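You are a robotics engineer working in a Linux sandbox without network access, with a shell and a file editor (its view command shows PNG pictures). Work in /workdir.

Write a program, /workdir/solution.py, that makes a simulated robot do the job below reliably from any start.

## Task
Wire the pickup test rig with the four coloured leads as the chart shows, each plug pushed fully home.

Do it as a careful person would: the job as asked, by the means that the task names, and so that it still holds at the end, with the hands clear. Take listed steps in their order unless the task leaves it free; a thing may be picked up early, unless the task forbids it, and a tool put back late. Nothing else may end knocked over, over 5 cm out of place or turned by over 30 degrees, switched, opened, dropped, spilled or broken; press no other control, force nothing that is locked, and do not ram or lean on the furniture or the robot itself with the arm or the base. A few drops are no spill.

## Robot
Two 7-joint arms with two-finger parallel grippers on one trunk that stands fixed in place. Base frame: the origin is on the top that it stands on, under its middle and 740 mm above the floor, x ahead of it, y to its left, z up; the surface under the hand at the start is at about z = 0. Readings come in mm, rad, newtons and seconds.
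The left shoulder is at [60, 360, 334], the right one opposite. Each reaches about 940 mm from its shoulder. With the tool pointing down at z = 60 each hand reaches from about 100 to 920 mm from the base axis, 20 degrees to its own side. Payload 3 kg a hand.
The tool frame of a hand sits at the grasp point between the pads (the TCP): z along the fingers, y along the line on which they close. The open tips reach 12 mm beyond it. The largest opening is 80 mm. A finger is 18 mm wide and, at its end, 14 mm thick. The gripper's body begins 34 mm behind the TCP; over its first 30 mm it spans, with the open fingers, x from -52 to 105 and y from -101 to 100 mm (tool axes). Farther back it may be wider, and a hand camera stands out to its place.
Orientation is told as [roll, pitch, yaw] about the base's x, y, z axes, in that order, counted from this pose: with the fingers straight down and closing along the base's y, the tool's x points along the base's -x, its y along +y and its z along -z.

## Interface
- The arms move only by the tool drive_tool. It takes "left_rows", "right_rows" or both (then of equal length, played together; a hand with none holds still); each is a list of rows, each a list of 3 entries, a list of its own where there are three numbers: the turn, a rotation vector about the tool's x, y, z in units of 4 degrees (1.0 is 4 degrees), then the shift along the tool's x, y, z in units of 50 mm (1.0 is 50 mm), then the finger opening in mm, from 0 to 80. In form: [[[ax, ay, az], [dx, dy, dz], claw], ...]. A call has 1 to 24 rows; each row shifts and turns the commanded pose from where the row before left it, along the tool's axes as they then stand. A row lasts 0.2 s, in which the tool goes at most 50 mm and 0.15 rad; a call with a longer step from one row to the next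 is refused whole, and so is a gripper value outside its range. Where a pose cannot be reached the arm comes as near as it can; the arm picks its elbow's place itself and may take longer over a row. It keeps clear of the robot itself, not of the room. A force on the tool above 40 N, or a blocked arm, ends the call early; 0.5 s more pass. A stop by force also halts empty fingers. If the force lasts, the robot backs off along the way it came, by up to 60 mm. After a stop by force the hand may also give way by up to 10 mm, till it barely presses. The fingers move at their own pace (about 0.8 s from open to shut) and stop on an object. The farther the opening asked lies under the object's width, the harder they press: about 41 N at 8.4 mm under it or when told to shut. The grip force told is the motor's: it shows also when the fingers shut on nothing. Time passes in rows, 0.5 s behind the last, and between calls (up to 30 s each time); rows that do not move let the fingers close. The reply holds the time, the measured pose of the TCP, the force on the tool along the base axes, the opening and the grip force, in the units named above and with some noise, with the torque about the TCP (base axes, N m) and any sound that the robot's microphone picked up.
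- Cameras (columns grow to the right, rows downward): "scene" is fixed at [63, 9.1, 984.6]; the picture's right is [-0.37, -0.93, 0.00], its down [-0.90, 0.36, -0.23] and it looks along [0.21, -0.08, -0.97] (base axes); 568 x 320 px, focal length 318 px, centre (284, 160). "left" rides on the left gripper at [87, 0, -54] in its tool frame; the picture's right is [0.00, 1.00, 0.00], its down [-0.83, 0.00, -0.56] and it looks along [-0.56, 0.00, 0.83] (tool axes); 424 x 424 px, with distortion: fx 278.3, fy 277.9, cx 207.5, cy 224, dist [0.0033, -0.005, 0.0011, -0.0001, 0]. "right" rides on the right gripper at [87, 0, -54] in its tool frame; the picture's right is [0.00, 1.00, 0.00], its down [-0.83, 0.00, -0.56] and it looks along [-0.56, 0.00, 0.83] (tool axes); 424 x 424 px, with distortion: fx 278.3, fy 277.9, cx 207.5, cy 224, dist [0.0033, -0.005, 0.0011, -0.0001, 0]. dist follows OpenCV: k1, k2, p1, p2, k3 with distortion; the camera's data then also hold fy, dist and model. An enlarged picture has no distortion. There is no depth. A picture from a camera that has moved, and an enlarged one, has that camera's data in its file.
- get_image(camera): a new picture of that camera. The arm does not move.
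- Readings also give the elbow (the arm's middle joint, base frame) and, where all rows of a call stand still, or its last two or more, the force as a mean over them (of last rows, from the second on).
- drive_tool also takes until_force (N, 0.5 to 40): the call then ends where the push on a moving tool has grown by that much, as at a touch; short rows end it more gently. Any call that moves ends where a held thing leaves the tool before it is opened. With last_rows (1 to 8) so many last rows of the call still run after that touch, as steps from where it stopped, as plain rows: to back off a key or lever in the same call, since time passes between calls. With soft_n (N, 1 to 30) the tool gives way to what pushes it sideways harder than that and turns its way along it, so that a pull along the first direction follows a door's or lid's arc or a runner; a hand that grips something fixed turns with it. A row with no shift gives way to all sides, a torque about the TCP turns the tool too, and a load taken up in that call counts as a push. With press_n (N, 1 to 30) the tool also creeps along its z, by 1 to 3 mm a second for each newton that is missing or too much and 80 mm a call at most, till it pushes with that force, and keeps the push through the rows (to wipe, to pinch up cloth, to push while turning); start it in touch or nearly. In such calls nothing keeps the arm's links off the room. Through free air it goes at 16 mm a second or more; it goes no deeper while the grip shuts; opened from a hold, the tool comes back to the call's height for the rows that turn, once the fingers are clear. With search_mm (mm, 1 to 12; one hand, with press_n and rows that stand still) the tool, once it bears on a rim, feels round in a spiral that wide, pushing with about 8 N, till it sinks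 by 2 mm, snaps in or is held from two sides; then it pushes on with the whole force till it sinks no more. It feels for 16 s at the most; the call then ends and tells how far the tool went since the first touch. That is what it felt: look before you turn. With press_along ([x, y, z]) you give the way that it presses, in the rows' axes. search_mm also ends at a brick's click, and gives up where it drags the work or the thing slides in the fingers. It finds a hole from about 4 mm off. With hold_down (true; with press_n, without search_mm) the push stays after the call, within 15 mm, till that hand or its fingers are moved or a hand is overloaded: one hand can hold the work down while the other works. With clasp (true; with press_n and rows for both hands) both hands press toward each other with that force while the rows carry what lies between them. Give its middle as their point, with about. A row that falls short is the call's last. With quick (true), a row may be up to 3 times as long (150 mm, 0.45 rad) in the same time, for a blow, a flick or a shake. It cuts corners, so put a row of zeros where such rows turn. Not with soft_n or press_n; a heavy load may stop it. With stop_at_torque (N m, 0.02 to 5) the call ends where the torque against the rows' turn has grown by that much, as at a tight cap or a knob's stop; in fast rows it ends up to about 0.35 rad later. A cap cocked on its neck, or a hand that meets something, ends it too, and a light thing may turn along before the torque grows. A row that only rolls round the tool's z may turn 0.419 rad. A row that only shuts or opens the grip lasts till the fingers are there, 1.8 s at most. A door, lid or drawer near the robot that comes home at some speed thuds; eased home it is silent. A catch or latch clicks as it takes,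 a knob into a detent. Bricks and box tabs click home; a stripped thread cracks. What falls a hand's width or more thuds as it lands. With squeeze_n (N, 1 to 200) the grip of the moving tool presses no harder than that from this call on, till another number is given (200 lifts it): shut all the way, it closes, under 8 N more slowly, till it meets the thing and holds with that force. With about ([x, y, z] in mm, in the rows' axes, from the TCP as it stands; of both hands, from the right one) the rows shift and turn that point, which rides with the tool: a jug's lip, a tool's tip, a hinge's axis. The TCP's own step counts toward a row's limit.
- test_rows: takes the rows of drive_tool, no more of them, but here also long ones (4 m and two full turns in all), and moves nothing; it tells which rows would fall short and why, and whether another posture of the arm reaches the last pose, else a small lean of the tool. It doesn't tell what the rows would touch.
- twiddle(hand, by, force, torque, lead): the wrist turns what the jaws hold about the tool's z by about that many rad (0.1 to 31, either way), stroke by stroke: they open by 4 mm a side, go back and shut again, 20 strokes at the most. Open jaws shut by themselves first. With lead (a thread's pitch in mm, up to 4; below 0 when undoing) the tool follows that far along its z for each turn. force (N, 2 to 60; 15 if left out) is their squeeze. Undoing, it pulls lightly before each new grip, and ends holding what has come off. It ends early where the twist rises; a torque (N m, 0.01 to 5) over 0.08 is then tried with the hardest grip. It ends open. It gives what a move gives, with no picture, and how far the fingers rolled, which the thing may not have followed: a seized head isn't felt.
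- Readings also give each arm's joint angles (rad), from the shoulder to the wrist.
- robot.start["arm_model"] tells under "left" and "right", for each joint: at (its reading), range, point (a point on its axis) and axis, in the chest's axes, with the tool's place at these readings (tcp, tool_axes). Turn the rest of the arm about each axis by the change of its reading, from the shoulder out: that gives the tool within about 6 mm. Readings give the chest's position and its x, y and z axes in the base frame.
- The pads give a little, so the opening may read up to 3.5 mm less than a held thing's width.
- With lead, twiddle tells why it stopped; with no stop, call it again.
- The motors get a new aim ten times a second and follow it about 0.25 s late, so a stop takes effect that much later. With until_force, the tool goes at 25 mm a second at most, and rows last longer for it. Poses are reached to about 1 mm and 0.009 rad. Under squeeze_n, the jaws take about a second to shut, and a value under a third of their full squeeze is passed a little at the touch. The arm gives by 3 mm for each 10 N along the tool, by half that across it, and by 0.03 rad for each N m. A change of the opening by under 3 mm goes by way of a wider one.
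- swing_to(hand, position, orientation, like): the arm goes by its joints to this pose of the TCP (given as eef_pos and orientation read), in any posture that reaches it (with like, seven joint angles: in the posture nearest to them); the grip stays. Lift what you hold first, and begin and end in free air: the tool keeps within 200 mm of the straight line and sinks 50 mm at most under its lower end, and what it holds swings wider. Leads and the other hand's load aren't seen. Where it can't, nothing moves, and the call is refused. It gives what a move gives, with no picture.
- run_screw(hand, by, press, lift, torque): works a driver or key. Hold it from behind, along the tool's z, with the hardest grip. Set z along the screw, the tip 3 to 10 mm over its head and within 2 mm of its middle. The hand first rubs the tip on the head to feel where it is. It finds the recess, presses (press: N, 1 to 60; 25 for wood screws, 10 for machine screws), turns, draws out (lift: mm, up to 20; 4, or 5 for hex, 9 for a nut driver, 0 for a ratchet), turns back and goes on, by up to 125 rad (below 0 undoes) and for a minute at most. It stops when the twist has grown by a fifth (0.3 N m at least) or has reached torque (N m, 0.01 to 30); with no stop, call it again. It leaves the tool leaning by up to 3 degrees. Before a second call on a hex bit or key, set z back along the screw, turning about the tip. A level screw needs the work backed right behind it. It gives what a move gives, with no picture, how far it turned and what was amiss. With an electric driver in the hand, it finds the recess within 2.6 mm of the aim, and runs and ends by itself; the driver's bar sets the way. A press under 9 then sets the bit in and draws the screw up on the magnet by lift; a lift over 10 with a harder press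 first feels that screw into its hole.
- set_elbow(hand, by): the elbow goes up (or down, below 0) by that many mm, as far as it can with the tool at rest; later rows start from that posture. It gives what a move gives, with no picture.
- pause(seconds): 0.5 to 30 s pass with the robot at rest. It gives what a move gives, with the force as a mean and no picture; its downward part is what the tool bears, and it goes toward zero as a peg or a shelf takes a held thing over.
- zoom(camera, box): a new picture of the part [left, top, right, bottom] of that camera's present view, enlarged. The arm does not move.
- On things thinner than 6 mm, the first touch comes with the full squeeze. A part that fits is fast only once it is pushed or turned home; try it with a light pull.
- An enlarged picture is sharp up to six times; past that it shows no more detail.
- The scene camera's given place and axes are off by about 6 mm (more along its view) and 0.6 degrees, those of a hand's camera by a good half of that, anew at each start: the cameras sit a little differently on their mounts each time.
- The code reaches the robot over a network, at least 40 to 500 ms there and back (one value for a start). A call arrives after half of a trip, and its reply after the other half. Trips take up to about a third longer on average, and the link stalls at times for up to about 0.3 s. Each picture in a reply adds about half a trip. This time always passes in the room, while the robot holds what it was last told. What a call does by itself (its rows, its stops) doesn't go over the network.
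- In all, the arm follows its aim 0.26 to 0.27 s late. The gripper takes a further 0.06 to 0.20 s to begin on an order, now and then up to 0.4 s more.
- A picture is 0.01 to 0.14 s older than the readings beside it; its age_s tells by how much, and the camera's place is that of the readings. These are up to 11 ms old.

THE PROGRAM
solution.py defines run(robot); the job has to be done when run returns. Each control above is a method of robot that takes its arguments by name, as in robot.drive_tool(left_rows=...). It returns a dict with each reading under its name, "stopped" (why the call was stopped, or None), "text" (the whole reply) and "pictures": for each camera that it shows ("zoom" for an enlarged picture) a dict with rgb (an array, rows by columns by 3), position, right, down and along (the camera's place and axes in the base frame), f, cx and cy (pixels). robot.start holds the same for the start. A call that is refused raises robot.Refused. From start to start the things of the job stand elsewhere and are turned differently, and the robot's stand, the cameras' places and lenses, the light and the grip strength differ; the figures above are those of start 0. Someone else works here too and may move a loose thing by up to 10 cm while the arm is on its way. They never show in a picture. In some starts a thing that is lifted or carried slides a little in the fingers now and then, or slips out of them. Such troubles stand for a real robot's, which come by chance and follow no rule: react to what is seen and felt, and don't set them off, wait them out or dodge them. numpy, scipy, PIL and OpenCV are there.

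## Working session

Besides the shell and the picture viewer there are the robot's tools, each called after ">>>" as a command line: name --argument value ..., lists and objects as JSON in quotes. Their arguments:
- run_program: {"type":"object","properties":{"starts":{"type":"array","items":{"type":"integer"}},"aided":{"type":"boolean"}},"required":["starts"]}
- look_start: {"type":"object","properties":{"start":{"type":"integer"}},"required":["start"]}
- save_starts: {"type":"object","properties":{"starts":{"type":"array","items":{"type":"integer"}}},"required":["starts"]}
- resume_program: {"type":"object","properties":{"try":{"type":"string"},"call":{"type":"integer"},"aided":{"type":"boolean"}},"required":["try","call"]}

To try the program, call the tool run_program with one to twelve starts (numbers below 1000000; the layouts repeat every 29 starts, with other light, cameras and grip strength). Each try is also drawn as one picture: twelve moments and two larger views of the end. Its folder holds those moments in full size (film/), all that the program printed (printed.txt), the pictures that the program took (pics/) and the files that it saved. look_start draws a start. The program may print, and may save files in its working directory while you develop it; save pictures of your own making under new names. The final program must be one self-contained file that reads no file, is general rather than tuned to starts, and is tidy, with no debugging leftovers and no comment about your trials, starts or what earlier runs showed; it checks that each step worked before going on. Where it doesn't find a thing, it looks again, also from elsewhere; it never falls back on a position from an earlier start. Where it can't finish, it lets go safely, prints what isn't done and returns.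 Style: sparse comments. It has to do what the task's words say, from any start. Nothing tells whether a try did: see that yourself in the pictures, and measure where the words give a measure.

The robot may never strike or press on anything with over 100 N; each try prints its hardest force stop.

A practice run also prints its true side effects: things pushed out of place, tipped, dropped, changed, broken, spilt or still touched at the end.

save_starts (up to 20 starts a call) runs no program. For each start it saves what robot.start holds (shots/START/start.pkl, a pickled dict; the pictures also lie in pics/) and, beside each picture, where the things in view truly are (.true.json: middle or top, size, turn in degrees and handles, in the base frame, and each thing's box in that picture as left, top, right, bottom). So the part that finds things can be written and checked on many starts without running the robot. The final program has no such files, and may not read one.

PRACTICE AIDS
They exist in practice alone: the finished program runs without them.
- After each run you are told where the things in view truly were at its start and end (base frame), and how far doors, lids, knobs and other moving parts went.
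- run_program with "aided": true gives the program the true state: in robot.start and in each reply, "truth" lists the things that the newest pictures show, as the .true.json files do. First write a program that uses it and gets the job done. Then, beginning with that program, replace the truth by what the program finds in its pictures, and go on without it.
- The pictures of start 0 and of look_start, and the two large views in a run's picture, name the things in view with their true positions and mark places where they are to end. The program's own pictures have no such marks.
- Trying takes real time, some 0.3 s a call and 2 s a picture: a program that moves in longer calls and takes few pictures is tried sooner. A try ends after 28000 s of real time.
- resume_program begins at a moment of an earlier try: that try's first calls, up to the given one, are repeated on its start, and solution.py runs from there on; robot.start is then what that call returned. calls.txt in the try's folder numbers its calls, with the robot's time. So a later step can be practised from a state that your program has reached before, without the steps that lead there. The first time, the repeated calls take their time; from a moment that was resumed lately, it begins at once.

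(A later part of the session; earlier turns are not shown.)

```bash
cd /workdir && cat src/a_geom.py src/b_view.py src/c_rig.py src/d_plug.py src/d_trace.py
```

```text
"""Wires the pickup test rig as its chart shows.

One hand lifts a plug by its shaft, the other takes it by the barrel and pushes it into the socket.
Lengths are in mm, in the base frame unless said otherwise.
"""
import collections
import contextlib
import functools
import heapq
import itertools

import cv2
import numpy as np
from PIL import Image, ImageDraw, ImageFont
from scipy.optimize import least_squares, linear_sum_assignment
from scipy.spatial.transform import Rotation

X, Y, Z = np.eye(3)
DOWN = np.diag([-1.0, 1.0, -1.0])

# The plug along its axis, counted from its middle toward the tip.
TIP, BARREL_FRONT, BARREL_REAR, TAIL = 36.0, 8.0, -26.0, -36.0
BARREL_MIDDLE, BARREL_R, SHAFT_R, RELIEF_R, CABLE_R = -9.0, 7.0, 3.2, 4.3, 2.2
CABLE_LENGTH, CABLE_STEP = 400.0, 6.0
COLOURS = ["white", "yellow", "red", "blue"]

# The rig in its own frame: x away from the robot, y along the row of sockets.
SOCKET_NAMES = ["NECK pickup", "MIDDLE pickup", "BRIDGE pickup", "selector IN A", "selector IN B", "selector IN C",
                "selector OUT", "meter IN"]
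SOCKET_Z, HOME_Z = 43.0, 51.0
SOCKET_Y = np.array([220.0, 160, 100, 3, -39, -81, -123, -220])
RIG_BOXES = np.array([
    [[-31, 54, 0], [101, 266, 44]], [[-35, -145, 0], [76, 25, 44]], [[-35, -266, 0], [74, -174, 44]],
    [[22, 58, 0], [96, 262, 58]], [[35, -127, 0], [65, -97, 64]]], float)
CHART_FOOT, CHART_TOP = 85.0, 285.0


class Trouble(Exception):
    """A step did not work out."""


class Refusal(Trouble):
    """The robot would not make a move."""


def unit(v):
    v = np.asarray(v, float)
    return v / (np.linalg.norm(v, axis=-1, keepdims=True) + 1e-12)


def spin(vector):
    return Rotation.from_rotvec(vector).as_matrix()


def turn(axis, degrees):
    return cv2.Rodrigues(unit(axis) * np.radians(degrees))[0]


def frame(z, x):
    z = unit(z)
    x = unit(x - z * (x @ z))
    return np.column_stack([x, np.cross(z, x), z])


def upright(yaw=0.0, pitch=0.0):
    """Tool axes with the fingers down; a positive pitch points them toward the camera's side."""
    return turn(Z, yaw) @ turn(Y, pitch) @ DOWN


def angle_between(a, b):
    return np.degrees(np.linalg.norm(Rotation.from_matrix(a.T @ b).as_rotvec()))


def box_distance(points, boxes):
    gap = np.maximum(boxes[:, 0] - points[..., None, :], points[..., None, :] - boxes[:, 1])
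    return (np.linalg.norm(np.maximum(gap, 0), axis=-1) + np.minimum(gap.max(-1), 0)).min(-1)


def segment_distance(points, a, b):
    t = np.clip((points - a) @ (b - a) / ((b - a) @ (b - a)), 0, 1)
    return np.linalg.norm(points - a - t[..., None] * (b - a), axis=-1)


def hand_boxes(gap):
    """The hand in its tool frame; the first six boxes are the fingers."""
    g = gap / 2
    finger = [[[-9, g, -7], [9, g + 14, 11.8]], [[-10, g + 5, -20], [10, g + 20, -7]],
              [[-11, g + 9, -36], [11, g + 26, -20]]]
    other = [[[a[0], -b[1], a[2]], [b[0], -a[1], b[2]]] for a, b in finger]
    body = [[[-23, -101, -105], [23, 101, -35]], [[-52, -17, -88], [-23, 17, -43]],
            [[76, -14, -86], [112, 14, -49]], [[23, -10, -100], [90, 10, -72]], [[-44, -44, -260], [44, 44, -105]]]
    return np.array(finger + other + body, float)


def surface_points(boxes, step=8.0):
    points = []
    for low, high in boxes:
        axes = [np.linspace(a, b, int(np.ceil((b - a) / step)) + 1) for a, b in zip(low, high)]
        grid = np.stack(np.meshgrid(*axes), -1).reshape(-1, 3)
        points.append(grid[((grid == low) | (grid == high)).any(1)])
    return np.vstack(points)


class Camera:
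    """A hand camera: its lens, its seat in the tool frame and the colour in which it sees the table."""

    def __init__(self, picture, tcp, axes):
        self.f = picture["f"]
        self.centre = np.array([picture["cx"], picture["cy"]])
        self.size = np.array(picture["rgb"].shape[1::-1])
        seat = np.column_stack([picture[k] for k in ("right", "down", "along")])
        self.axes = Rotation.from_matrix(axes.T @ seat).as_matrix()
        self.place = axes.T @ (picture["position"] - tcp)
        self.grey = np.full(3, 110.0)


class View:
    """A picture with the poses that both hands had; the first of them carried the camera."""

    def __init__(self, picture, camera, hands):
        self.rgb, self.f = picture["rgb"], picture["f"]
        self.centre = np.array([picture["cx"], picture["cy"]])
        self.camera, self.hands = camera, hands
        self.tcp, self.tool = hands[0][:2]
        self.maps, self.plugs = {}, {}

    @property
    def eye(self):
        return self.tcp + self.tool @ self.camera.place

    @property
    def axes(self):
        return self.tool @ self.camera.axes

    def project(self, points):
        d = (points - self.eye) @ self.axes
        return self.centre + self.f * d[..., :2] / np.maximum(d[..., 2:], 1e-3)

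    def at_height(self, pixels, z):
        flat = (pixels - self.centre) / self.f
        ray = np.concatenate([flat, np.ones_like(flat[..., :1])], -1) @ self.axes.T
        return self.eye + ray * (z - self.eye[2]) / np.minimum(ray[..., 2:], -1e-3)

    def sample(self, image, points, mode=cv2.INTER_LINEAR):
        """The image at a two-dimensional array of points."""
        return cv2.remap(image, self.project(points).astype(np.float32), None, mode, borderMode=cv2.BORDER_REPLICATE)

    def frames(self, points, border=2):
        pixels = self.project(points)
        return ((pixels > border) & (pixels < np.array(self.rgb.shape[1::-1]) - 1 - border)).all(-1)

    def sees(self, points, border=2):
        """Which points lie in the picture with no hand in front of them."""
        seen = self.frames(points, border)
        for tcp, tool, gap in self.hands:
            boxes = hand_boxes(gap)[:8 if tcp is self.tcp else None]
            eye = (self.eye - tcp) @ tool
            ray = ((points - self.eye) @ tool)[..., None, :] + 1e-9
            for low, high in boxes:
                t = np.stack([low - eye, high - eye]) / ray
                enter, leave = t.min(-2).max(-1), t.max(-2).min(-1)
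                seen &= ~((enter < leave) & (enter < 1) & (leave > 0))
        return seen

    def map(self, name):
        """How much each pixel looks like a lead's colour or like black: about 0 for the table, 1 for a match."""
        if name not in self.maps:
            rgb = cv2.GaussianBlur(self.rgb.astype(np.float32), (0, 0), 0.6) / self.camera.grey.astype(np.float32)
            r, g, b = np.moveaxis(np.log(rgb + 0.06), -1, 0)
            low, high = np.minimum(np.minimum(r, g), b), np.maximum(np.maximum(r, g), b)
            self.maps = {
                "red": ramp(r - g, 0.25, 0.75),
                "yellow": ramp(g - b, 0.4, 0.9) * ramp(r - g, 0.65, 0.45) * ramp(r - g, -0.15, 0.0),
                "blue": ramp(b - g, 0.12, 0.42),
                "white": 2 * (low - 0.1) - 2 * ramp(high - low, 0.2, 0.5) * np.maximum(low, 0),
                "black": ramp(high, -0.25, -0.75),
                "light": (r + g + b) / 3}
        return self.maps[name]


def ramp(value, zero, one):
    return np.clip((value - zero) / (one - zero), 0, 1)


def level_grid(xs, ys, z):
    x, y = np.meshgrid(xs, ys, indexing="ij")
    return np.stack([x, y, np.full_like(x, z)], -1)


class Rig:
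    def __init__(self, x, y, yaw):
        self.origin, self.yaw, self.axes = np.array([x, y, 0.0]), yaw, turn(Z, yaw)
        self.sockets = self.to_base(np.array([[0, along, SOCKET_Z] for along in SOCKET_Y]))

    def to_base(self, points):
        return self.origin + np.asarray(points, float) @ self.axes.T

    def to_rig(self, points):
        return (points - self.origin) @ self.axes

    def distance(self, points):
        return box_distance(self.to_rig(points), RIG_BOXES)

    def hides(self, points, eye):
        """Which points lie behind a box as seen from high above."""
        return self.distance(points + (eye - points) * ((42 - points[..., 2:]) / eye[2]).clip(0)) < 0

    def floor(self, points):
        """The height of the table or of the boxes' tops under these points."""
        return np.where(self.distance(points * [1, 1, 0] + 20 * Z) < 0, RIG_BOXES[0, 1, 2], 0.0)


def hole_scores(view, grid, step):
    """How much each grid point looks like a hole that is darker than its nut all the way round."""
    light = cv2.GaussianBlur(view.sample(view.map("light"), grid, cv2.INTER_CUBIC), (0, 0), 0.4 / step)
    n = int(7 / step)
    y, x = np.mgrid[-n:n + 1, -n:n + 1] * step
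    radius, bearing = np.hypot(x, y), np.arctan2(y, x)
    scores = []
    for k in range(8):
        sector = np.cos(bearing - k * np.pi / 4) > 0.9
        nut = sector & (radius > 4.3) & (radius < 5.9)
        hole = sector & (radius < 3.0) | (radius < 1.2)
        scores.append(cv2.filter2D(light, -1, (nut / nut.sum() - hole / hole.sum()).astype(np.float32)))
    return np.sort(scores, 0)[:3].mean(0)


def find_rig(view):
    grid = level_grid(np.arange(240.0, 620), np.arange(-560.0, 440), SOCKET_Z)
    scores = np.clip(cv2.dilate(hole_scores(view, grid, 1.0), np.ones((5, 5))), 0, 1) * view.frames(grid, 8)
    scores, grid = cv2.GaussianBlur(scores.astype(np.float32), (0, 0), 1)[::2, ::2], grid[::2, ::2]
    best = (0.0, None)
    for yaw in np.arange(-20, 20.1, 0.5):
        shifts = SOCKET_Y[:, None] * turn(Z, yaw)[:2, 1] / 2
        total = sum(cv2.warpAffine(scores, np.array([[1, 0, -dy], [0, 1, -dx]]), scores.shape[::-1])
                    for dx, dy in shifts)
        top = np.unravel_index(total.argmax(), total.shape)
        if total[top] > best[0]:
            best = (total[top], Rig(*grid[top][:2], yaw))
    return best[1] if best[0] > 3.8 else None


def find_hole(view, near, reach):
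    """The pixel of the socket hole within reach of a point, or None."""
    if not view.sees(near + np.array([[6, 6, 0], [6, -6, 0], [-6, 6, 0], [-6, -6, 0]]), 4).all():
        return None
    offsets = np.arange(-reach - 8, reach + 8.1, 0.25)
    grid = level_grid(near[0] + offsets, near[1] + offsets, SOCKET_Z)
    scores = hole_scores(view, grid, 0.25) * (np.linalg.norm(grid - near, axis=-1) < reach + 1.5)
    top = np.unravel_index(scores.argmax(), scores.shape)
    if scores[top] < 0.4 or np.linalg.norm(grid[top] - near) > reach:
        return None
    weight = np.clip(scores - 0.8 * scores[top], 0, None) * (np.linalg.norm(grid - grid[top], axis=-1) < 2.5)
    return view.project((grid * weight[..., None]).sum((0, 1)) / weight.sum())


def calibrate(views, rig):
    """Fits the seats of the cameras and the place of the rig to the socket holes in all views."""
    cameras = list(dict.fromkeys(view.camera for view in views))
    given = [(camera.place, camera.axes) for camera in cameras]

    def place(x):
        for camera, (seat, axes), change in zip(cameras, given, x[3:].reshape(-1, 6)):
            camera.place, camera.axes = seat + 4 * change[:3], axes @ spin(0.006 * change[3:])
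        return Rig(*x[:3])

    def misses(x):
        sockets = place(x).sockets
        return np.array([view.at_height(pixel, SOCKET_Z)[:2] - sockets[k, :2] for view, k, pixel in holes])

    x = np.r_[rig.origin[:2], rig.yaw, np.zeros(6 * len(cameras))]
    for reach in (14, 3):
        sockets = place(x).sockets
        holes = [(view, k, find_hole(view, socket, reach)) for view in views for k, socket in enumerate(sockets)]
        holes = [hole for hole in holes if hole[2] is not None]
        if len(holes) < 6:
            break
        x = least_squares(lambda x: np.r_[misses(x).ravel() / 0.2, x[3:]], x, loss="soft_l1").x
    good = [hole for hole, miss in zip(holes, misses(x)) if np.linalg.norm(miss) < 0.8]
    if len({k for _, k, _ in good}) < 6 or any(sum(v.camera is c for v, _, _ in good) < 10 for c in cameras):
        place(np.zeros_like(x))
        return None
    return place(x)




class Plug:
    def __init__(self, colour, middle, axis, score=0.0):
        self.colour, self.middle, self.axis, self.score = colour, middle, unit(axis), score

    def at(self, along):
        return self.middle + along * self.axis

    def distance(self, points):
        return np.minimum(segment_distance(points, self.at(TAIL + 4), self.at(BARREL_FRONT - 4)) - BARREL_R,
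                          segment_distance(points, self.at(0), self.at(TIP - SHAFT_R)) - SHAFT_R)

    def same_as(self, other):
        return np.linalg.norm(self.at(BARREL_MIDDLE) - other.at(BARREL_MIDDLE)) < 11

    def in_base(self, tcp, axes):
        return Plug(self.colour, tcp + axes @ self.middle, axes @ self.axis, self.score)

    def in_fingers(self, tcp, axes):
        """The plug in the frame of a tool whose shut fingers have centred it."""
        return Plug(self.colour, (self.middle - tcp) @ axes * [1, 0, 1], self.axis @ axes * [1, 0, 1], self.score)


def outline_probes(blur):
    """Pairs of points just in and outside the barrel's outline, in the axes of probe_points."""
    inner, outer = [], []
    for d, side in itertools.product((0.5 * blur, 1.5 * blur), (-1, 1)):
        for along in np.linspace(BARREL_REAR + 2, BARREL_FRONT - 2, 7):
            inner.append([along, side * (BARREL_R - d), 0, 0])
            outer.append([along, side * (BARREL_R + d), 0, 0])
        for end, way in ((BARREL_FRONT, 1), (BARREL_REAR, -1)):
            for across in (4.2, 5.4):
                rim = way * np.sqrt(BARREL_R ** 2 - across ** 2)
                inner.append([end, side * across, rim, -way * d])
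                outer.append([end, side * across, rim, way * d])
    return np.array(inner), np.array(outer)


BODY_PROBES = np.array([[s, n, 0, 0] for s in np.linspace(-22, 4, 6) for n in (-4, 0, 4)])
TAIL_PROBES = np.array([[s, n, 0, 0] for s in (-30, -32, -34) for n in (-1.3, 1.3)])
SHAFT_PROBES = np.array([[s, n, 0, 0] for s in (16, 22, 28, 33) for n in (-1.3, 1.3)])


def probe_points(view, middles, axes, probes):
    """Probes count along the axis, across it, toward the end's rim, and along the axis as the picture shows it."""
    sight = unit(middles - view.eye)
    across = unit(np.cross(axes, sight))
    flat, depth = np.cross(sight, across), np.cross(across, axes)
    rim = depth * np.sign((depth * flat).sum(-1, keepdims=True))
    return middles[:, None] + probes @ np.stack([axes, across, rim, flat], 1)


def probes_seen(view, plug, probes):
    slant = plug.axis @ unit(plug.middle - view.eye)
    beyond = probes[:, 0] - BARREL_FRONT if slant > 0 else BARREL_REAR - probes[:, 0]
    behind_barrel = (beyond > 0) & (beyond * np.sqrt(1 - slant ** 2) < BARREL_R * abs(slant) + 1)
    return view.sees(probe_points(view, plug.middle[None], plug.axis[None], probes)) & ~behind_barrel


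def plug_scores(view, near, middles, axes, blur):
    """How well plugs at these poses near another one fit the view (about 1 at best), and how much of it shows."""
    groups = [*outline_probes(blur), BODY_PROBES, TAIL_PROBES, SHAFT_PROBES]
    cuts = np.cumsum([len(group) for group in groups])[:-1]
    points = probe_points(view, middles, axes, np.vstack(groups))
    values, black = (np.split(view.sample(view.map(name), points), cuts, 1) for name in (near.colour, "black"))
    seen = np.split(probes_seen(view, near, np.vstack(groups)), cuts, 1)
    ground = np.median(values[1], 1, keepdims=True)
    terms = [(0.55, np.clip(values[0] - values[1], -1, 1), seen[0] & seen[1]),
             (0.2, 2 * ramp(values[2] - ground, 0, 0.8) - 1, seen[2]),
             (0.2, black[3] - ramp(values[3], 0, 1), seen[3]), (0.05, 1 - 2 * black[4], seen[4])]
    return (sum(weight * (value * shown).mean(1) for weight, value, shown in terms),
            sum(weight * shown.mean() for weight, _, shown in terms))


def buried(middles, axes):
    """How deep plugs at these poses would reach into the table."""
    heights = middles[:, 2:] + axes[:, 2:] * [TIP - 1, BARREL_FRONT, BARREL_REAR]
    return np.maximum([SHAFT_R, BARREL_R, BARREL_R] - heights - 0.3, 0).max(1)


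def refine(plug, views, shifts, tilts, rounds=6, blur=2.0):
    """The best fit near a pose; the rows of shifts (mm) and tilts (rad) span the freedom that it has."""
    random = np.random.default_rng(0)
    shifts, tilts = np.reshape(shifts, (-1, 3)), np.reshape(tilts, (-1, 3))
    start = plug
    mean = np.zeros(len(shifts) + len(tilts))
    spread = np.eye(len(mean))

    def poses(x):
        return start.middle + x[:, :len(shifts)] @ shifts, unit(start.axis + x[:, len(shifts):] @ tilts)

    for width in np.geomspace(blur, 0.8, rounds):
        x = random.multivariate_normal(mean, spread, 300)
        total = sum(plug_scores(view, plug, *poses(x), width)[0] - 0.2 * buried(*poses(x)) for view in views)
        best = x[np.argsort(0.004 * (x ** 2).sum(1) - total)[:25]]
        mean, spread = best.mean(0), 1.5 * np.cov(best.T) + 1e-4 * np.eye(len(mean))
        plug = Plug(plug.colour, *(v[0] for v in poses(mean[None])))
    fits = [plug_scores(view, plug, plug.middle[None], plug.axis[None], 1.6) for view in views]
    plug.score = sum(fit[0] for fit, _ in fits) / max(sum(shown for _, shown in fits), 0.7)
    return plug


def refine_loose(plug, views, rig, mm):
    """Fits a loose plug; it is taken to lie flat unless it clearly does not."""
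    side = unit(np.cross(Z, plug.axis))
    free = refine(plug, views, mm * np.eye(3), mm / 35 * np.array([side, np.cross(plug.axis, side)]), 7)
    rest = rig.floor(free.at(BARREL_MIDDLE)) * (free.middle[2] > 25) + BARREL_R
    flat = Plug(plug.colour, free.middle * [1, 1, 0] + rest * Z, free.axis * [1, 1, 0])
    flat = refine(flat, views, 2 * np.eye(3)[:2], 0.05 * side, 5)
    return flat if flat.score > free.score - 0.12 or free.at(BARREL_MIDDLE)[2] < rest + 1.5 else free


def rough_scores(view, colour, middles, axes):
    inside = [[s, n, 0, 0] for s in (-23, -9, 5) for n in (-3.5, 3.5)]
    outside = [[s, side * n, 0, 0] for s, n in ((-21, 10), (-9, 10), (3, 10), (-30, 5), (12, 5)) for side in (-1, 1)]
    points = probe_points(view, middles, axes, np.array(inside + outside + [[-30, 0, 0, 0], [-33, 0, 0, 0]], float))
    values, black = view.sample(view.map(colour), points), view.sample(view.map("black"), points[:, -2:])
    ground = np.median(values[:, 6:16], 1, keepdims=True)
    values = ramp(values - np.minimum(ground, 0.3), 0, 0.8)
    return 0.75 * (values[:, :6].mean(1) - values[:, 6:16].mean(1)) + 0.25 * black.mean(1)


def lying_plugs(view, colour, allowed):
    """What looks like plugs of one colour on the table, best first."""
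    grid = level_grid(np.arange(0.0, 640, 1.5), np.arange(-520.0, 420, 1.5), BARREL_R)
    disc = cv2.getStructuringElement(cv2.MORPH_ELLIPSE, (7, 7)).astype(np.float32)
    filled = cv2.filter2D(np.maximum(view.sample(view.map(colour), grid), -0.5), -1, disc / disc.sum())
    bumps = cv2.morphologyEx(filled, cv2.MORPH_TOPHAT, np.ones((27, 27))) * (filled > 0.3) * view.frames(grid)
    seeds, bumps = grid[::2, ::2][bumps[::2, ::2] > 0.6], bumps[::2, ::2][bumps[::2, ::2] > 0.6]
    seeds = seeds[allowed(seeds)][np.argsort(-bumps[allowed(seeds)])[:2500]]
    if not len(seeds):
        return []
    bearings = np.radians(np.arange(0, 360, 12))
    axes = np.tile(np.column_stack([np.cos(bearings), np.sin(bearings), 0 * bearings]), (len(seeds), 1))
    barrels = np.repeat(seeds, len(bearings), 0)
    middles = barrels - axes * BARREL_MIDDLE
    scores = np.concatenate([rough_scores(view, colour, middles[i:i + 6000], axes[i:i + 6000])
                             for i in range(0, len(axes), 6000)])
    found = []
    for _ in range(6):
        k = scores.argmax()
        if scores[k] < 0.35:
            break
        rough, side = Plug(colour, middles[k], axes[k]), np.cross(Z, axes[k])
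        scores[rough.distance(barrels) < 3] = 0
        plug = refine(rough, [view], [2.5 * axes[k], 1.5 * side], 0.1 * side, 4)
        if plug.score > 0.4 and not any(plug.same_as(other) for other in found):
            found.append(plug)
    return sorted(found, key=lambda plug: -plug.score)


def place_in_depth(plug, view, views, rig):
    """Slides and tilts a plug along the lines of sight of one view till it fits all of them."""
    heights = np.array(list(itertools.product(np.arange(4.0, 130, 3), repeat=2)))
    rear, front = (view.at_height(view.project(plug.at(along)), z[:, None])
                   for along, z in zip((BARREL_REAR, BARREL_FRONT), heights.T))
    fits = abs(np.linalg.norm(front - rear, axis=1) / (BARREL_FRONT - BARREL_REAR) - 1) < 0.2
    axes = unit(front - rear)[fits]
    middles = (front + rear)[fits] / 2 - BARREL_MIDDLE * axes
    total = sum(rough_scores(other, plug.colour, middles, axes) * other.frames(middles) for other in views)
    above = heights[fits] - BARREL_R - rig.floor(middles)[:, None]
    k = (total + 0.25 * (abs(above).max(1) < 1.6) - 0.5 * (rig.distance(middles) < -3)).argmax()
    return Plug(plug.colour, middles[k], axes[k], total[k] / len(views))


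def standing_height(home, views):
    """How far a plug in a socket stands above its home at least, or None if it is not there.

    It is known by its dark cable relief in the middle of the barrel's coloured end.
    """
    heights, face = np.arange(-4, 26, 0.25), BARREL_REAR + 3
    ring = [[face, 5.7 * np.sin(a), 5.7 * np.cos(a), 0] for a in np.radians(np.arange(-90, 91, 30))]
    relief = [[face - s, n, r, 0] for s, r in ((1, 3.0), (3, 2.5), (5, 2.0)) for n in (-1.5, 0, 1.5)]
    found = []
    for view in views:
        points = probe_points(view, home.middle + heights[:, None] * Z, np.tile(-Z, (len(heights), 1)),
                              np.array(ring + relief, float))
        light, colour = (np.split(view.sample(view.map(name), points), [len(ring)], 1)
                         for name in ("light", home.colour))
        scores = (light[0].mean(1) - light[1].mean(1)) * (0.4 + 0.6 * ramp(colour[0].mean(1), 0, 0.3))
        scores *= view.sees(points).all(1)
        if scores.max() > 0.6:
            slant = np.linalg.norm(unit(home.middle - view.eye)[:2])
            found.append((scores.max() * slant, heights[scores.argmax()] - 1.2 / (slant + 0.01)))
    return max(found)[1] if found else None


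def cable_scores(view, colour, points, tangents, rig):
    """How much a view looks like a cable at these points; where it cannot tell, a little above nothing."""
    across = unit(np.cross(tangents, points - view.eye))
    probes = points[:, None] + np.array([-5.0, -0.8, 0.8, 5])[:, None] * across[:, None]
    values = view.sample(view.map(colour), probes)
    middle = values[:, 1:3].mean(1)
    ridge = np.clip(middle - (values[:, 0] + values[:, 3]) / 2, 0, 0.7) / 0.7 * ramp(middle, 0, 0.3)
    return np.where(view.sees(points) & ~rig.hides(points, view.eye), ridge, 0.15)


def trace_cable(plug, views, rig, length):
    """Points along the cable from a plug's tail on, as far as the views bear them out."""
    random = np.random.default_rng(0)
    paths = plug.at(TAIL) + random.normal(0, 1.5, (200, 1, 3))
    tangents, gains = unit(random.normal(0, 0.15, (200, 3)) - plug.axis), np.zeros((200, 1))
    for _ in range(int(length / CABLE_STEP)):
        parent = np.repeat(np.arange(len(paths)), 16)
        bend = random.normal(0, 0.17, (len(parent), 3))
        ahead = unit(tangents[parent] + bend)
        points = paths[parent, -1] + CABLE_STEP * ahead
        scores = np.array([cable_scores(view, plug.colour, points, ahead, rig) for view in views])
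        buried = np.maximum(1 - points[:, 2], 0) + np.maximum(-rig.distance(points) - 3, 0)
        gain = (scores.mean(0) + np.sort(scores, 0)[-2]) / 2 - 0.8 * (bend ** 2).sum(1) - 0.2 * buried
        order = np.argsort(-gains[parent].sum(1) - gain)
        cells = np.column_stack([points[order] / 2, ahead[order] * 4]).round()
        keep = order[np.sort(np.unique(cells, axis=0, return_index=True)[1])[:400]]
        paths = np.concatenate([paths[parent[keep]], points[keep, None]], 1)
        tangents, gains = ahead[keep], np.column_stack([gains[parent[keep]], gain[keep]])
    return paths[0, :np.cumsum(gains[0] - 0.3).argmax() + 1]
```

```bash
cd /workdir && cat src/d_chart.py src/e_arm.py; cat dev/debug.py; cat mk.sh; cat dev/lib.py; cat dev/sl.sh; cat dev/t18.py; cat dev/ed.py
```

```text
def chart_points(rig, ys, ups):
    """Points on the plane in which the chart leans behind the boxes, as seen from the front."""
    up, y = np.meshgrid(ups, ys, indexing="ij")
    return rig.to_base(np.stack([CHART_FOOT + 30 + 0.53 * up, y, 0.85 * up], -1))


def chart_middle(view, rig):
    """Where along the rig the chart's coloured bars stand, or None."""
    ys = np.arange(-400.0, 400, 2)
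    grid = chart_points(rig, ys, np.arange(50.0, 330, 2))
    bars = sum((view.sample(view.map(colour), grid) * view.frames(grid)).max(0) > 0.6
               for colour in ("red", "yellow", "blue"))
    return np.median(ys[bars >= 2]) if (bars >= 2).sum() > 20 else None


def word_shape(ink):
    """A line of text, cut to its ink and brought to a standard size and contrast."""
    x, y, width, height = cv2.boundingRect((ink > 0.5 * np.percentile(ink, 97)).astype(np.uint8))
    shape = cv2.resize(ink[y:y + height, x:x + width], (160, 20), interpolation=cv2.INTER_AREA)
    shape = cv2.GaussianBlur(shape, (0, 0), 0.8)
    return shape / (np.percentile(shape, 95) + 1e-6)


def printed(text):
    page = Image.new("L", (900, 160))
    ImageDraw.Draw(page).text((20, 20), text, 255, ImageFont.load_default(80), stroke_width=2)
    return word_shape(np.asarray(page, np.float32))


def mismatch(seen, model):
    """The difference of two lines of text, with the columns of one stretched to suit the other."""
    costs = ((seen[:, :, None] - model[:, None]) ** 2).mean(0)
    total = np.r_[costs[0, :3], np.full(costs.shape[1] - 3, np.inf)]
    for cost in costs[1:]:
        before = np.r_[np.inf, np.inf, total]
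        total = cost + np.min([total + 0.06, before[1:-1], before[:-2] + 0.06], 0)
    return total[-3:].min()


def chart_labels(view, rig, middle, side):
    """The framed labels on one side of the chart, each as its text and the colour of the bar that ends at it."""
    grid = chart_points(rig, middle + 130 * side + np.arange(130.0, -130, -0.5), np.arange(340.0, -20, -0.5))
    ink = cv2.morphologyEx(view.sample(view.map("light"), grid, cv2.INTER_CUBIC), cv2.MORPH_BLACKHAT, np.ones((21, 21)))
    paper = ((ink < 0.08) & view.frames(grid)).astype(np.uint8)
    labels = []
    for contour in cv2.findContours(paper, cv2.RETR_LIST, cv2.CHAIN_APPROX_SIMPLE)[0]:
        corners = cv2.boxPoints(cv2.minAreaRect(contour))
        corners = corners[np.argsort(np.arctan2(*(corners - corners.mean(0)).T[::-1]))]
        width, height = np.linalg.norm(corners[[1, 3]] - corners[0], axis=1)
        if 190 < width < 330 and 50 < height < 110 and cv2.contourArea(contour) > 0.85 * width * height:
            flatten = cv2.getAffineTransform(corners[:3], np.float32([[-5, -8], [245, -8], [245, 68]]))
            text = word_shape(cv2.warpAffine(1 - np.exp(-ink), flatten, (240, 60)))
            beside = cv2.transform(np.float32([[[120 + side * d, 30] for d in (140, 150, 160)]]),
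                                   cv2.invertAffineTransform(flatten))[0].astype(int)
            bar = grid[beside[:, 1].clip(0, len(grid) - 1), beside[:, 0].clip(0, grid.shape[1] - 1)][None]
            shares = {c: 0.3 if c == "white" else view.sample(view.map(c), bar).mean() for c in COLOURS}
            labels.append((text, max(shares, key=shares.get)))
    return labels


def read_chart(left, right):
    """The two sockets of each lead from the labels on both sides of the chart, or None if they make no sense."""
    if any(sorted(colour for _, colour in labels) != sorted(COLOURS) for labels in (left, right)):
        return None
    models = [printed(name) for name in SOCKET_NAMES]
    costs = np.array([[mismatch(text, model) for model in models] for text, _ in left + right])
    rows, sockets = linear_sum_assignment(costs)
    if (costs[rows, sockets] - costs.min(1)).max() > 0.5 or costs[rows, sockets].max() > 9:
        return None
    return {colour: [int(k) for k, (_, bar) in zip(sockets, left + right) if bar == colour] for colour in COLOURS}


ROOM_Y = 522.0
HAND_BALLS = 15
POST = np.array([[10, 0, z, 28] for z in range(100, 900, 40)] + [[10, 0, 10, 55], [45, 0, 75, 38]], float)


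def apply(matrices, vectors):
    return (matrices @ vectors[..., None])[..., 0]


def angle_about(axis, u, v):
    return np.arctan2(np.cross(u, v) @ axis, (u * v).sum(-1) - (u @ axis) * (v @ axis))


def two_turns(first, second, u, v, sign):
    """The angles about two perpendicular axes, the second one turned first, that take u to v."""
    a, b = v @ first, u @ second
    rest = (u * u).sum(-1) - a ** 2 - b ** 2
    middle = np.column_stack([a, b, sign * np.sqrt(np.where(rest < 0, np.nan, rest))])
    middle = middle @ [first, second, np.cross(first, second)]
    return angle_about(first, middle, v), angle_about(second, u, middle)


def ball_gaps(these, those):
    apart = np.linalg.norm(these[..., None, :3] - those[..., None, :, :3], axis=-1)
    return (apart - these[..., None, 3] - those[..., None, :, 3]).min((-1, -2))


class Arm:
    """Where the joints put the links, and which joint angles give a pose of the tool."""

    def __init__(self, reading, name):
        model, chest = reading["arm_model"][name], np.array(reading["chest axes"])
        self.zero = np.array(model["at"])
        self.low, self.high = np.array(model["range"]).T
        self.points, self.tcp = (reading["chest position"] + np.array(model[k]) @ chest for k in ("point", "tcp"))
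        self.axes, self.tool = unit(np.array(model["axis"]) @ chest), (np.array(model["tool_axes"]) @ chest).T

    def turned(self, joint, angles):
        cross, angles = np.cross(np.eye(3), self.axes[joint]), angles[:, None, None]
        return np.eye(3) + np.sin(angles) * cross + (1 - np.cos(angles)) * (cross @ cross)

    def chain(self, q):
        """Joint points, joint axes, TCP and tool axes for rows of joint angles."""
        rotation, origin = np.tile(np.eye(3), (len(q), 1, 1)), np.zeros((len(q), 3))
        points, axes = [], []
        for joint, angles in enumerate((q - self.zero).T):
            points.append(origin + rotation @ self.points[joint])
            axes.append(rotation @ self.axes[joint])
            rotation = rotation @ self.turned(joint, angles)
            origin = points[-1] - rotation @ self.points[joint]
        return points, axes, origin + rotation @ self.tcp, rotation @ self.tool

    def postures(self, tcp, tool):
        """The elbow-up postures for a pose, one for each small step of the last joint."""
        shoulder, elbow, wrist, flange = self.points[[0, 3, 4, 6]]
        t7 = np.linspace(self.low[6], self.high[6], 160) - self.zero[6]
        whole = tool @ self.tool.T
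        r6 = whole @ self.turned(6, -t7)
        reach = shoulder - tcp - whole @ (flange - self.tcp) - r6 @ (wrist - flange)
        fore, upper = wrist - elbow, shoulder - elbow
        cosine = (fore @ fore + upper @ upper - (reach ** 2).sum(1)) / (2 * np.sqrt((fore @ fore) * (upper @ upper)))
        bend = angle_about(self.axes[3], fore, upper)
        t4 = bend - np.sign(bend) * np.arccos(np.where(abs(cosine) > 1, np.nan, cosine))
        found = []
        for wrist_sign, shoulder_sign in itertools.product((1, -1), repeat=2):
            t5, t6 = two_turns(*self.axes[4:6], apply(r6.transpose(0, 2, 1), reach),
                               self.turned(3, -t4) @ upper - fore, wrist_sign)
            r3 = r6 @ self.turned(5, -t6) @ self.turned(4, -t5) @ self.turned(3, -t4)
            t1, t2 = two_turns(*self.axes[:2], np.tile(self.axes[2], (len(t7), 1)), r3 @ self.axes[2], shoulder_sign)
            t3 = angle_about(self.axes[2], self.axes[3], self.turned(1, -t2) @ self.turned(0, -t1) @ r3 @ self.axes[3])
            found.append(np.column_stack([t1, t2, t3, t4, t5, t6, t7]))
        q = np.vstack(found) + self.zero
        # With the upper arm upright, the first and third joints stand in for each other.
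        erect = (abs(q[:, 1]) < 0.15) & (abs(q[:, 1] * np.sin(q[:, 2])) < 0.03)
        q[erect, :3] = np.column_stack([q[:, 0] + q[:, 2], q[:, 1] * np.cos(q[:, 2]), 0 * q[:, 2]])[erect]
        q = (q - self.low) % (2 * np.pi) + self.low
        return q[((q > self.low + 0.05) & (q < self.high - 0.05)).all(1) & (abs(q[:, 2]) < 1.3)]

    def strain(self, q):
        """A cost for postures with the elbow or forearm twisted, the wrist straight or a joint near its end."""
        ends = np.maximum(0.3 - np.minimum(q - self.low, self.high - q), 0)
        return (2 * q[:, 2] ** 2 + 0.5 * q[:, 4] ** 2 + 60 * (ends ** 2).sum(1)
                + 6 * np.maximum(0.5 - q[:, 5], 0) ** 2)

    def balls(self, q):
        """The arm as balls (x, y, z, radius): eight from the base to the upper arm, seven on to the wrist, the hand."""
        p, axis, tcp, tool = self.chain(q)
        balls = [(p[0] * [1, 1, 0.1] - 35 * X, 115), (p[0] * [1, 1, 0.35], 88), (p[0] * [1, 1, 0.65], 82)]
        balls += [(p[0] + d * axis[1], 62) for d in (-68, 68)] + [(p[0] + t * (p[2] - p[0]), 62) for t in (.3, .6, .85)]
        forearm = axis[4] * np.sign(((p[3] - p[4]) * axis[4]).sum(1, keepdims=True))
        balls += [(p[3] + d * axis[3], 58) for d in (-55, 55)] + [(p[4] + d * forearm, 62) for d in (300, 200, 100)]
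        balls += [(p[4] + d * axis[5], 55) for d in (-50, 50)]
        balls += [(tcp + tool @ place, r) for place, r in (
            ([0, 0, -207], 55), ([0, 0, -140], 48), ([0, -72, -66], 34), ([0, 72, -66], 34), ([-15, 0, -66], 38),
            ([94, 0, -67], 22), ([0, 0, -10], 24))]
        return np.stack([np.column_stack([place, np.full(len(q), r)]) for place, r in balls], 1)

    def clearance(self, q, others, rig):
        """The least gap to the room, to the arm's own upper parts and to other balls."""
        balls = self.balls(q)
        places, radii = balls[:, 5:, :3], balls[:, 5:, 3]
        room = np.minimum(ROOM_Y - abs(places[..., 1]), places[..., 2] + 25)
        if rig:
            room = np.minimum(room, rig.distance(places) + 25)
            back = (CHART_FOOT - rig.to_rig(places)[..., 0]) * 0.85 + places[..., 2] * 0.52
            room = np.minimum(room, np.maximum(back, places[..., 2] - CHART_TOP))
        return np.min([(room - radii).min(1), ball_gaps(balls[:, HAND_BALLS:], balls[:, :8]),
                       ball_gaps(balls[:, 5:], others)], 0)


# ---------------- development wrapper ----------------
import pickle, time, traceback, functools
np.set_printoptions(precision=1, suppress=True, linewidth=200)
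JOB = []; LOG = open('log.txt', 'w'); DBG = dict(views=[], events=[], n=0, clock=0, truth=None)
def log(*a):
    print('%3d %5.1f' % (DBG['n'], DBG['clock']), *a, file=LOG); LOG.flush()
def show(v):
    if isinstance(v, Plug): return '<%s %s %s %.2f>' % (v.colour, v.middle, np.array2string(v.axis, precision=3), v.score)
    if isinstance(v, Grasp): return '<G %s %s %s>' % (v.hand.name, v.tcp, (v.grip.width, v.grip.reach, v.opening, np.array(Rotation.from_matrix(v.axes@DOWN).as_euler('xyz',True)), round(float(v.cost),1)))
    if isinstance(v, Hand): return v.name
    if isinstance(v, View): return 'v%d' % v.number
    if isinstance(v, (list, tuple)): return '[' + ' '.join(show(x) for x in v) + ']'
    if isinstance(v, float): return '%.1f' % v
    return str(v)[:90] if not hasattr(v, '__next__') else ''
class Spy:
    def __init__(s, robot): s._r = robot; s.start = robot.start; s.Refused = robot.Refused
    def __getattr__(s, name):
        def f(**kw):
            try: r = getattr(s._r, name)(**kw)
            except s.Refused as e:
                log('     . REFUSED', name, np.array(kw.get('position', 0)), np.array(kw.get('like', 0)), str(e)[:60]); raise
            DBG['n'] += 1; DBG['clock'] = r.get('clock', DBG['clock'])
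            if name in ('zoom', 'get_image'): DBG['truth'] = r.get('truth')
            elif name == 'test_rows':
                if 'short' in r['text']: log('   test', r['text'][:130])
            else:
                extra = [l.split('; the commanded')[0][:150] for l in r['text'].split('\n') if not l.startswith(('left_', 'right_', 'chest', 'clock', 'stops so', 'hardest press')) and 'joints allow' not in l]
                opts = {k: v for k, v in kw.items() if not k.endswith('_rows') and k not in ('press_along', 'like', 'orientation', 'hand', 'position')}
                if 'position' in kw: opts = 'swing err %s' % (np.array(r[kw['hand'] + '_eef_pos']) - kw['position'])
                for h in ('left', 'right'):
                    if h + '_rows' in kw or kw.get('hand') == h:
                        log('     .', h[0], len(kw.get(h + '_rows', [])), opts or '', np.array(r[h + '_eef_pos']), 'F', np.array(r[h + '_force']),
                            'g', r[h + '_finger_gap'], 'q', np.array(r[h + '_joint angles']), *extra)
            return r
        return f
def traced(cls, name, args=True):
    inner = getattr(cls, name)
    @functools.wraps(inner)
    def f(self, *a, **k):
        log('>', name, show([x for x in a if not isinstance(x, list)]) if args else '')
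        try: r = inner(self, *a, **k)
        except Trouble as t:
            log('!!', name, t)
            if not hasattr(t, 'seen'):
                t.seen = 1
                if name in ('hand_over', 'insert', 'take', 'look_again', 'lift', 'reseat'): [self.bot.robot.get_image(camera=c) for c in ('left', 'right')]
            raise
        if r is not None: log('<', name, show(r)[:400] if name != 'view_rig' else '')
        if name == 'find': log('      truth', [t[1:] for t in DBG['plugs'] if t[0] == a[0]])
        if name == 'learn_wiring': log('   wiring', self.wiring, [v for v in self.serves.values()])
        if name == 'inspect': log('   seated', sorted(self.seated), self.high)
        return r
    setattr(cls, name, f)
for _n in 'view_rig learn_wiring look_at_socket inspect find look_again take lift open_spot carry relocate hand_over push_home insert reseat wire fetch step lay_down'.split(): traced(Job, _n)
_plan = plan_grasp
def plan_grasp(*a):
    t = time.process_time(); g = _plan(*a); log('   plan', show(a[0][0][1][0]) if a[0] else '', show(g), '%.1fs' % (time.process_time() - t)); return g
_trace = trace_cable
def trace_cable(plug, views, *a):
    p = _trace(plug, views, *a); DBG['events'].append(('trace', vars(plug), [v.number for v in views], p)); log('   trace', len(p) * 6, p[0], p[-1], p[::5, 2].round()); return p
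_height = standing_height
def standing_height(home, views):
    h = _height(home, views); T = [t[1][2] for t in DBG['plugs'] if t[0] == home.colour and np.linalg.norm((t[1] - home.middle)[:2]) < 6]
    log('   height', home.colour, round(home.middle[1]), show(h), T); return h
_look = Hand.look
def look(self, *a, **k):
    v = _look(self, *a, **k); v.number = DBG['n']
    import sys
    tag = sys._getframe(1).f_code.co_name
    if tag.startswith('<'): tag = sys._getframe(2).f_code.co_name
    T = DBG['truth']; T = T.get('things', T) if isinstance(T, dict) else T
    plugs = [(t['name'].split()[0], t['centre'], t.get('tilt')) for t in T or [] if 'plug' in t['name']]; DBG['plugs'] = plugs
    DBG['views'].append(dict(n=v.number, tag=tag, hand=self.name, f=v.f, centre=v.centre, hands=v.hands, truth=plugs, seated={k: p.colour for k, p in JOB[0].seated.items()}))
    log('   look', self.name, tag, 'x%.1f' % (v.f / self.camera.f))
    return v
Hand.look = look
def run(robot):
    job = Job(Spy(robot)); JOB.append(job); t0 = time.time()
    try:
        globals().get('main', Job.run)(job); job.report(); print(dict(job.setbacks))
    except Exception:
        traceback.print_exc(file=LOG); print(traceback.format_exc()[-400:])
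    finally:
        rig = job.bot.rig
        pickle.dump(dict(views=DBG['views'], events=DBG['events'], rig=rig and (*rig.origin[:2], rig.yaw),
                         cams={h.name: vars(h.camera) for h in job.bot.hands}), open('dbg.pkl', 'wb'))
        log('real', round(time.time() - t0)); LOG.close()
#!/bin/bash
# mk.sh [extra files]: builds solution.py with the development wrapper
cat src/*.py dev/debug.py "$@" > solution.py; python3 -m py_compile solution.py
import sys,pickle,time,json,glob,os
exec(''.join(open(f).read() for f in sorted(glob.glob('/workdir/src/*.py'))))
sys.path.insert(0,'/workdir/dev'); from grid import grid
np.set_printoptions(precision=2,suppress=True,linewidth=190)
def start(s): return pickle.load(open(f'/workdir/shots/{s}/start.pkl','rb'))
def load(run):
    """views of a run by call number, its rig and events"""
    d=pickle.load(open(f'/workdir/runs/{run}/dbg.pkl','rb')); files=sorted(glob.glob(f'/workdir/runs/{run}/pics/*_zoom.png'),key=lambda f:int(os.path.basename(f).split('_')[0]))
    cams={}
    for h,c in d['cams'].items(): cams[h]=Camera.__new__(Camera); vars(cams[h]).update(c)
    V={}
    for m,f in zip(d['views'],files[len(files)-len(d['views']):]):
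        v=View(dict(rgb=cv2.imread(f)[...,::-1].copy(),f=m['f'],cx=m['centre'][0],cy=m['centre'][1]),cams[m['hand']],m['hands']); v.meta=m; v.file=f; V[m['n']]=v
    return V,d['rig'] and Rig(*d['rig']),d['events']
def P(d): return Plug(d['colour'],d['middle'],d['axis'],d['score'])
def draw(v,plugs,size=None):
    im=v.rgb[...,::-1].copy()
    for i,p in enumerate(plugs):
        col=[(0,255,0),(255,0,255),(255,255,0)][i%3]
        a,b=outline_probes(0); pts=v.project(probe_points(v,p.middle[None],p.axis[None],np.vstack([a,[[TIP,0,0,0],[TAIL,0,0,0]]]))[0])
        for x in pts: cv2.circle(im,tuple(np.round(x).astype(int)),1,col,-1)
    return im
def fake_job(s, rig):
    """a Job with both hands parked, for offline planning tests"""
    class R: pass
    r=R(); r.start=dict(start(s)); job=Job(r); bot=job.bot; bot.rig=rig
    for h in bot.hands:
        q=h.arm.postures(*h.parking); q=q[h.arm.strain(q).argmin()]
        bot.reading[h.name+'_joint angles']=q; bot.reading[h.name+'_eef_pos']=h.parking[0]
    return job
#!/bin/bash
# run from to
awk -v a=$2 -v b=$3 '$1>=a && $1<=b' /workdir/runs/$1/log.txt | sed "s/ q \[[^]]*\]//; s/swing err \[[^]]*\]/sw/; s/the force on the tool changed by as much as was asked//; s/{.until_force.: \([0-9]*\)}/u\1/; s/(.* hand): //; s/array//g; s/  */ /g" | grep -v ' look [lr]\|> inspect\|> step' | cut -c1-${4:-170}
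exec(open('/workdir/dev/lib.py').read())
ims=[]
for a in sys.argv[2:]:
    run,n=a.split(':'); V,rig,E=load(f'{sys.argv[1]}_start{run}'); n=int(n)
    k=max(k for k in V if k<=n); im=V[k].rgb[...,::-1].copy(); cv2.putText(im,f'{run}:{k} {V[k].meta["tag"]}',(5,20),0,0.7,(0,255,0),2); ims.append(im)
cv2.imwrite('v/t.png',grid(ims,4,330))
def sub(f,a,b):
    f='/workdir/'+f; s=open(f).read(); assert s.count(a)==1,(f,a,s.count(a)); open(f,'w').write(s.replace(a,b))
def block(f,start,end,new):
    f='/workdir/'+f; s=open(f).read(); i=s.index(start); j=s.index(end,i) if end else len(s); open(f,'w').write(s[:i]+new+s[j:])
A,B,C,D,T,E,H,G,J='src/a_geom.py src/b_view.py src/c_rig.py src/d_plug.py src/d_trace.py src/e_arm.py src/f_hand.py src/g_grasp.py src/h_job.py'.split(); DBG='dev/debug.py'
```

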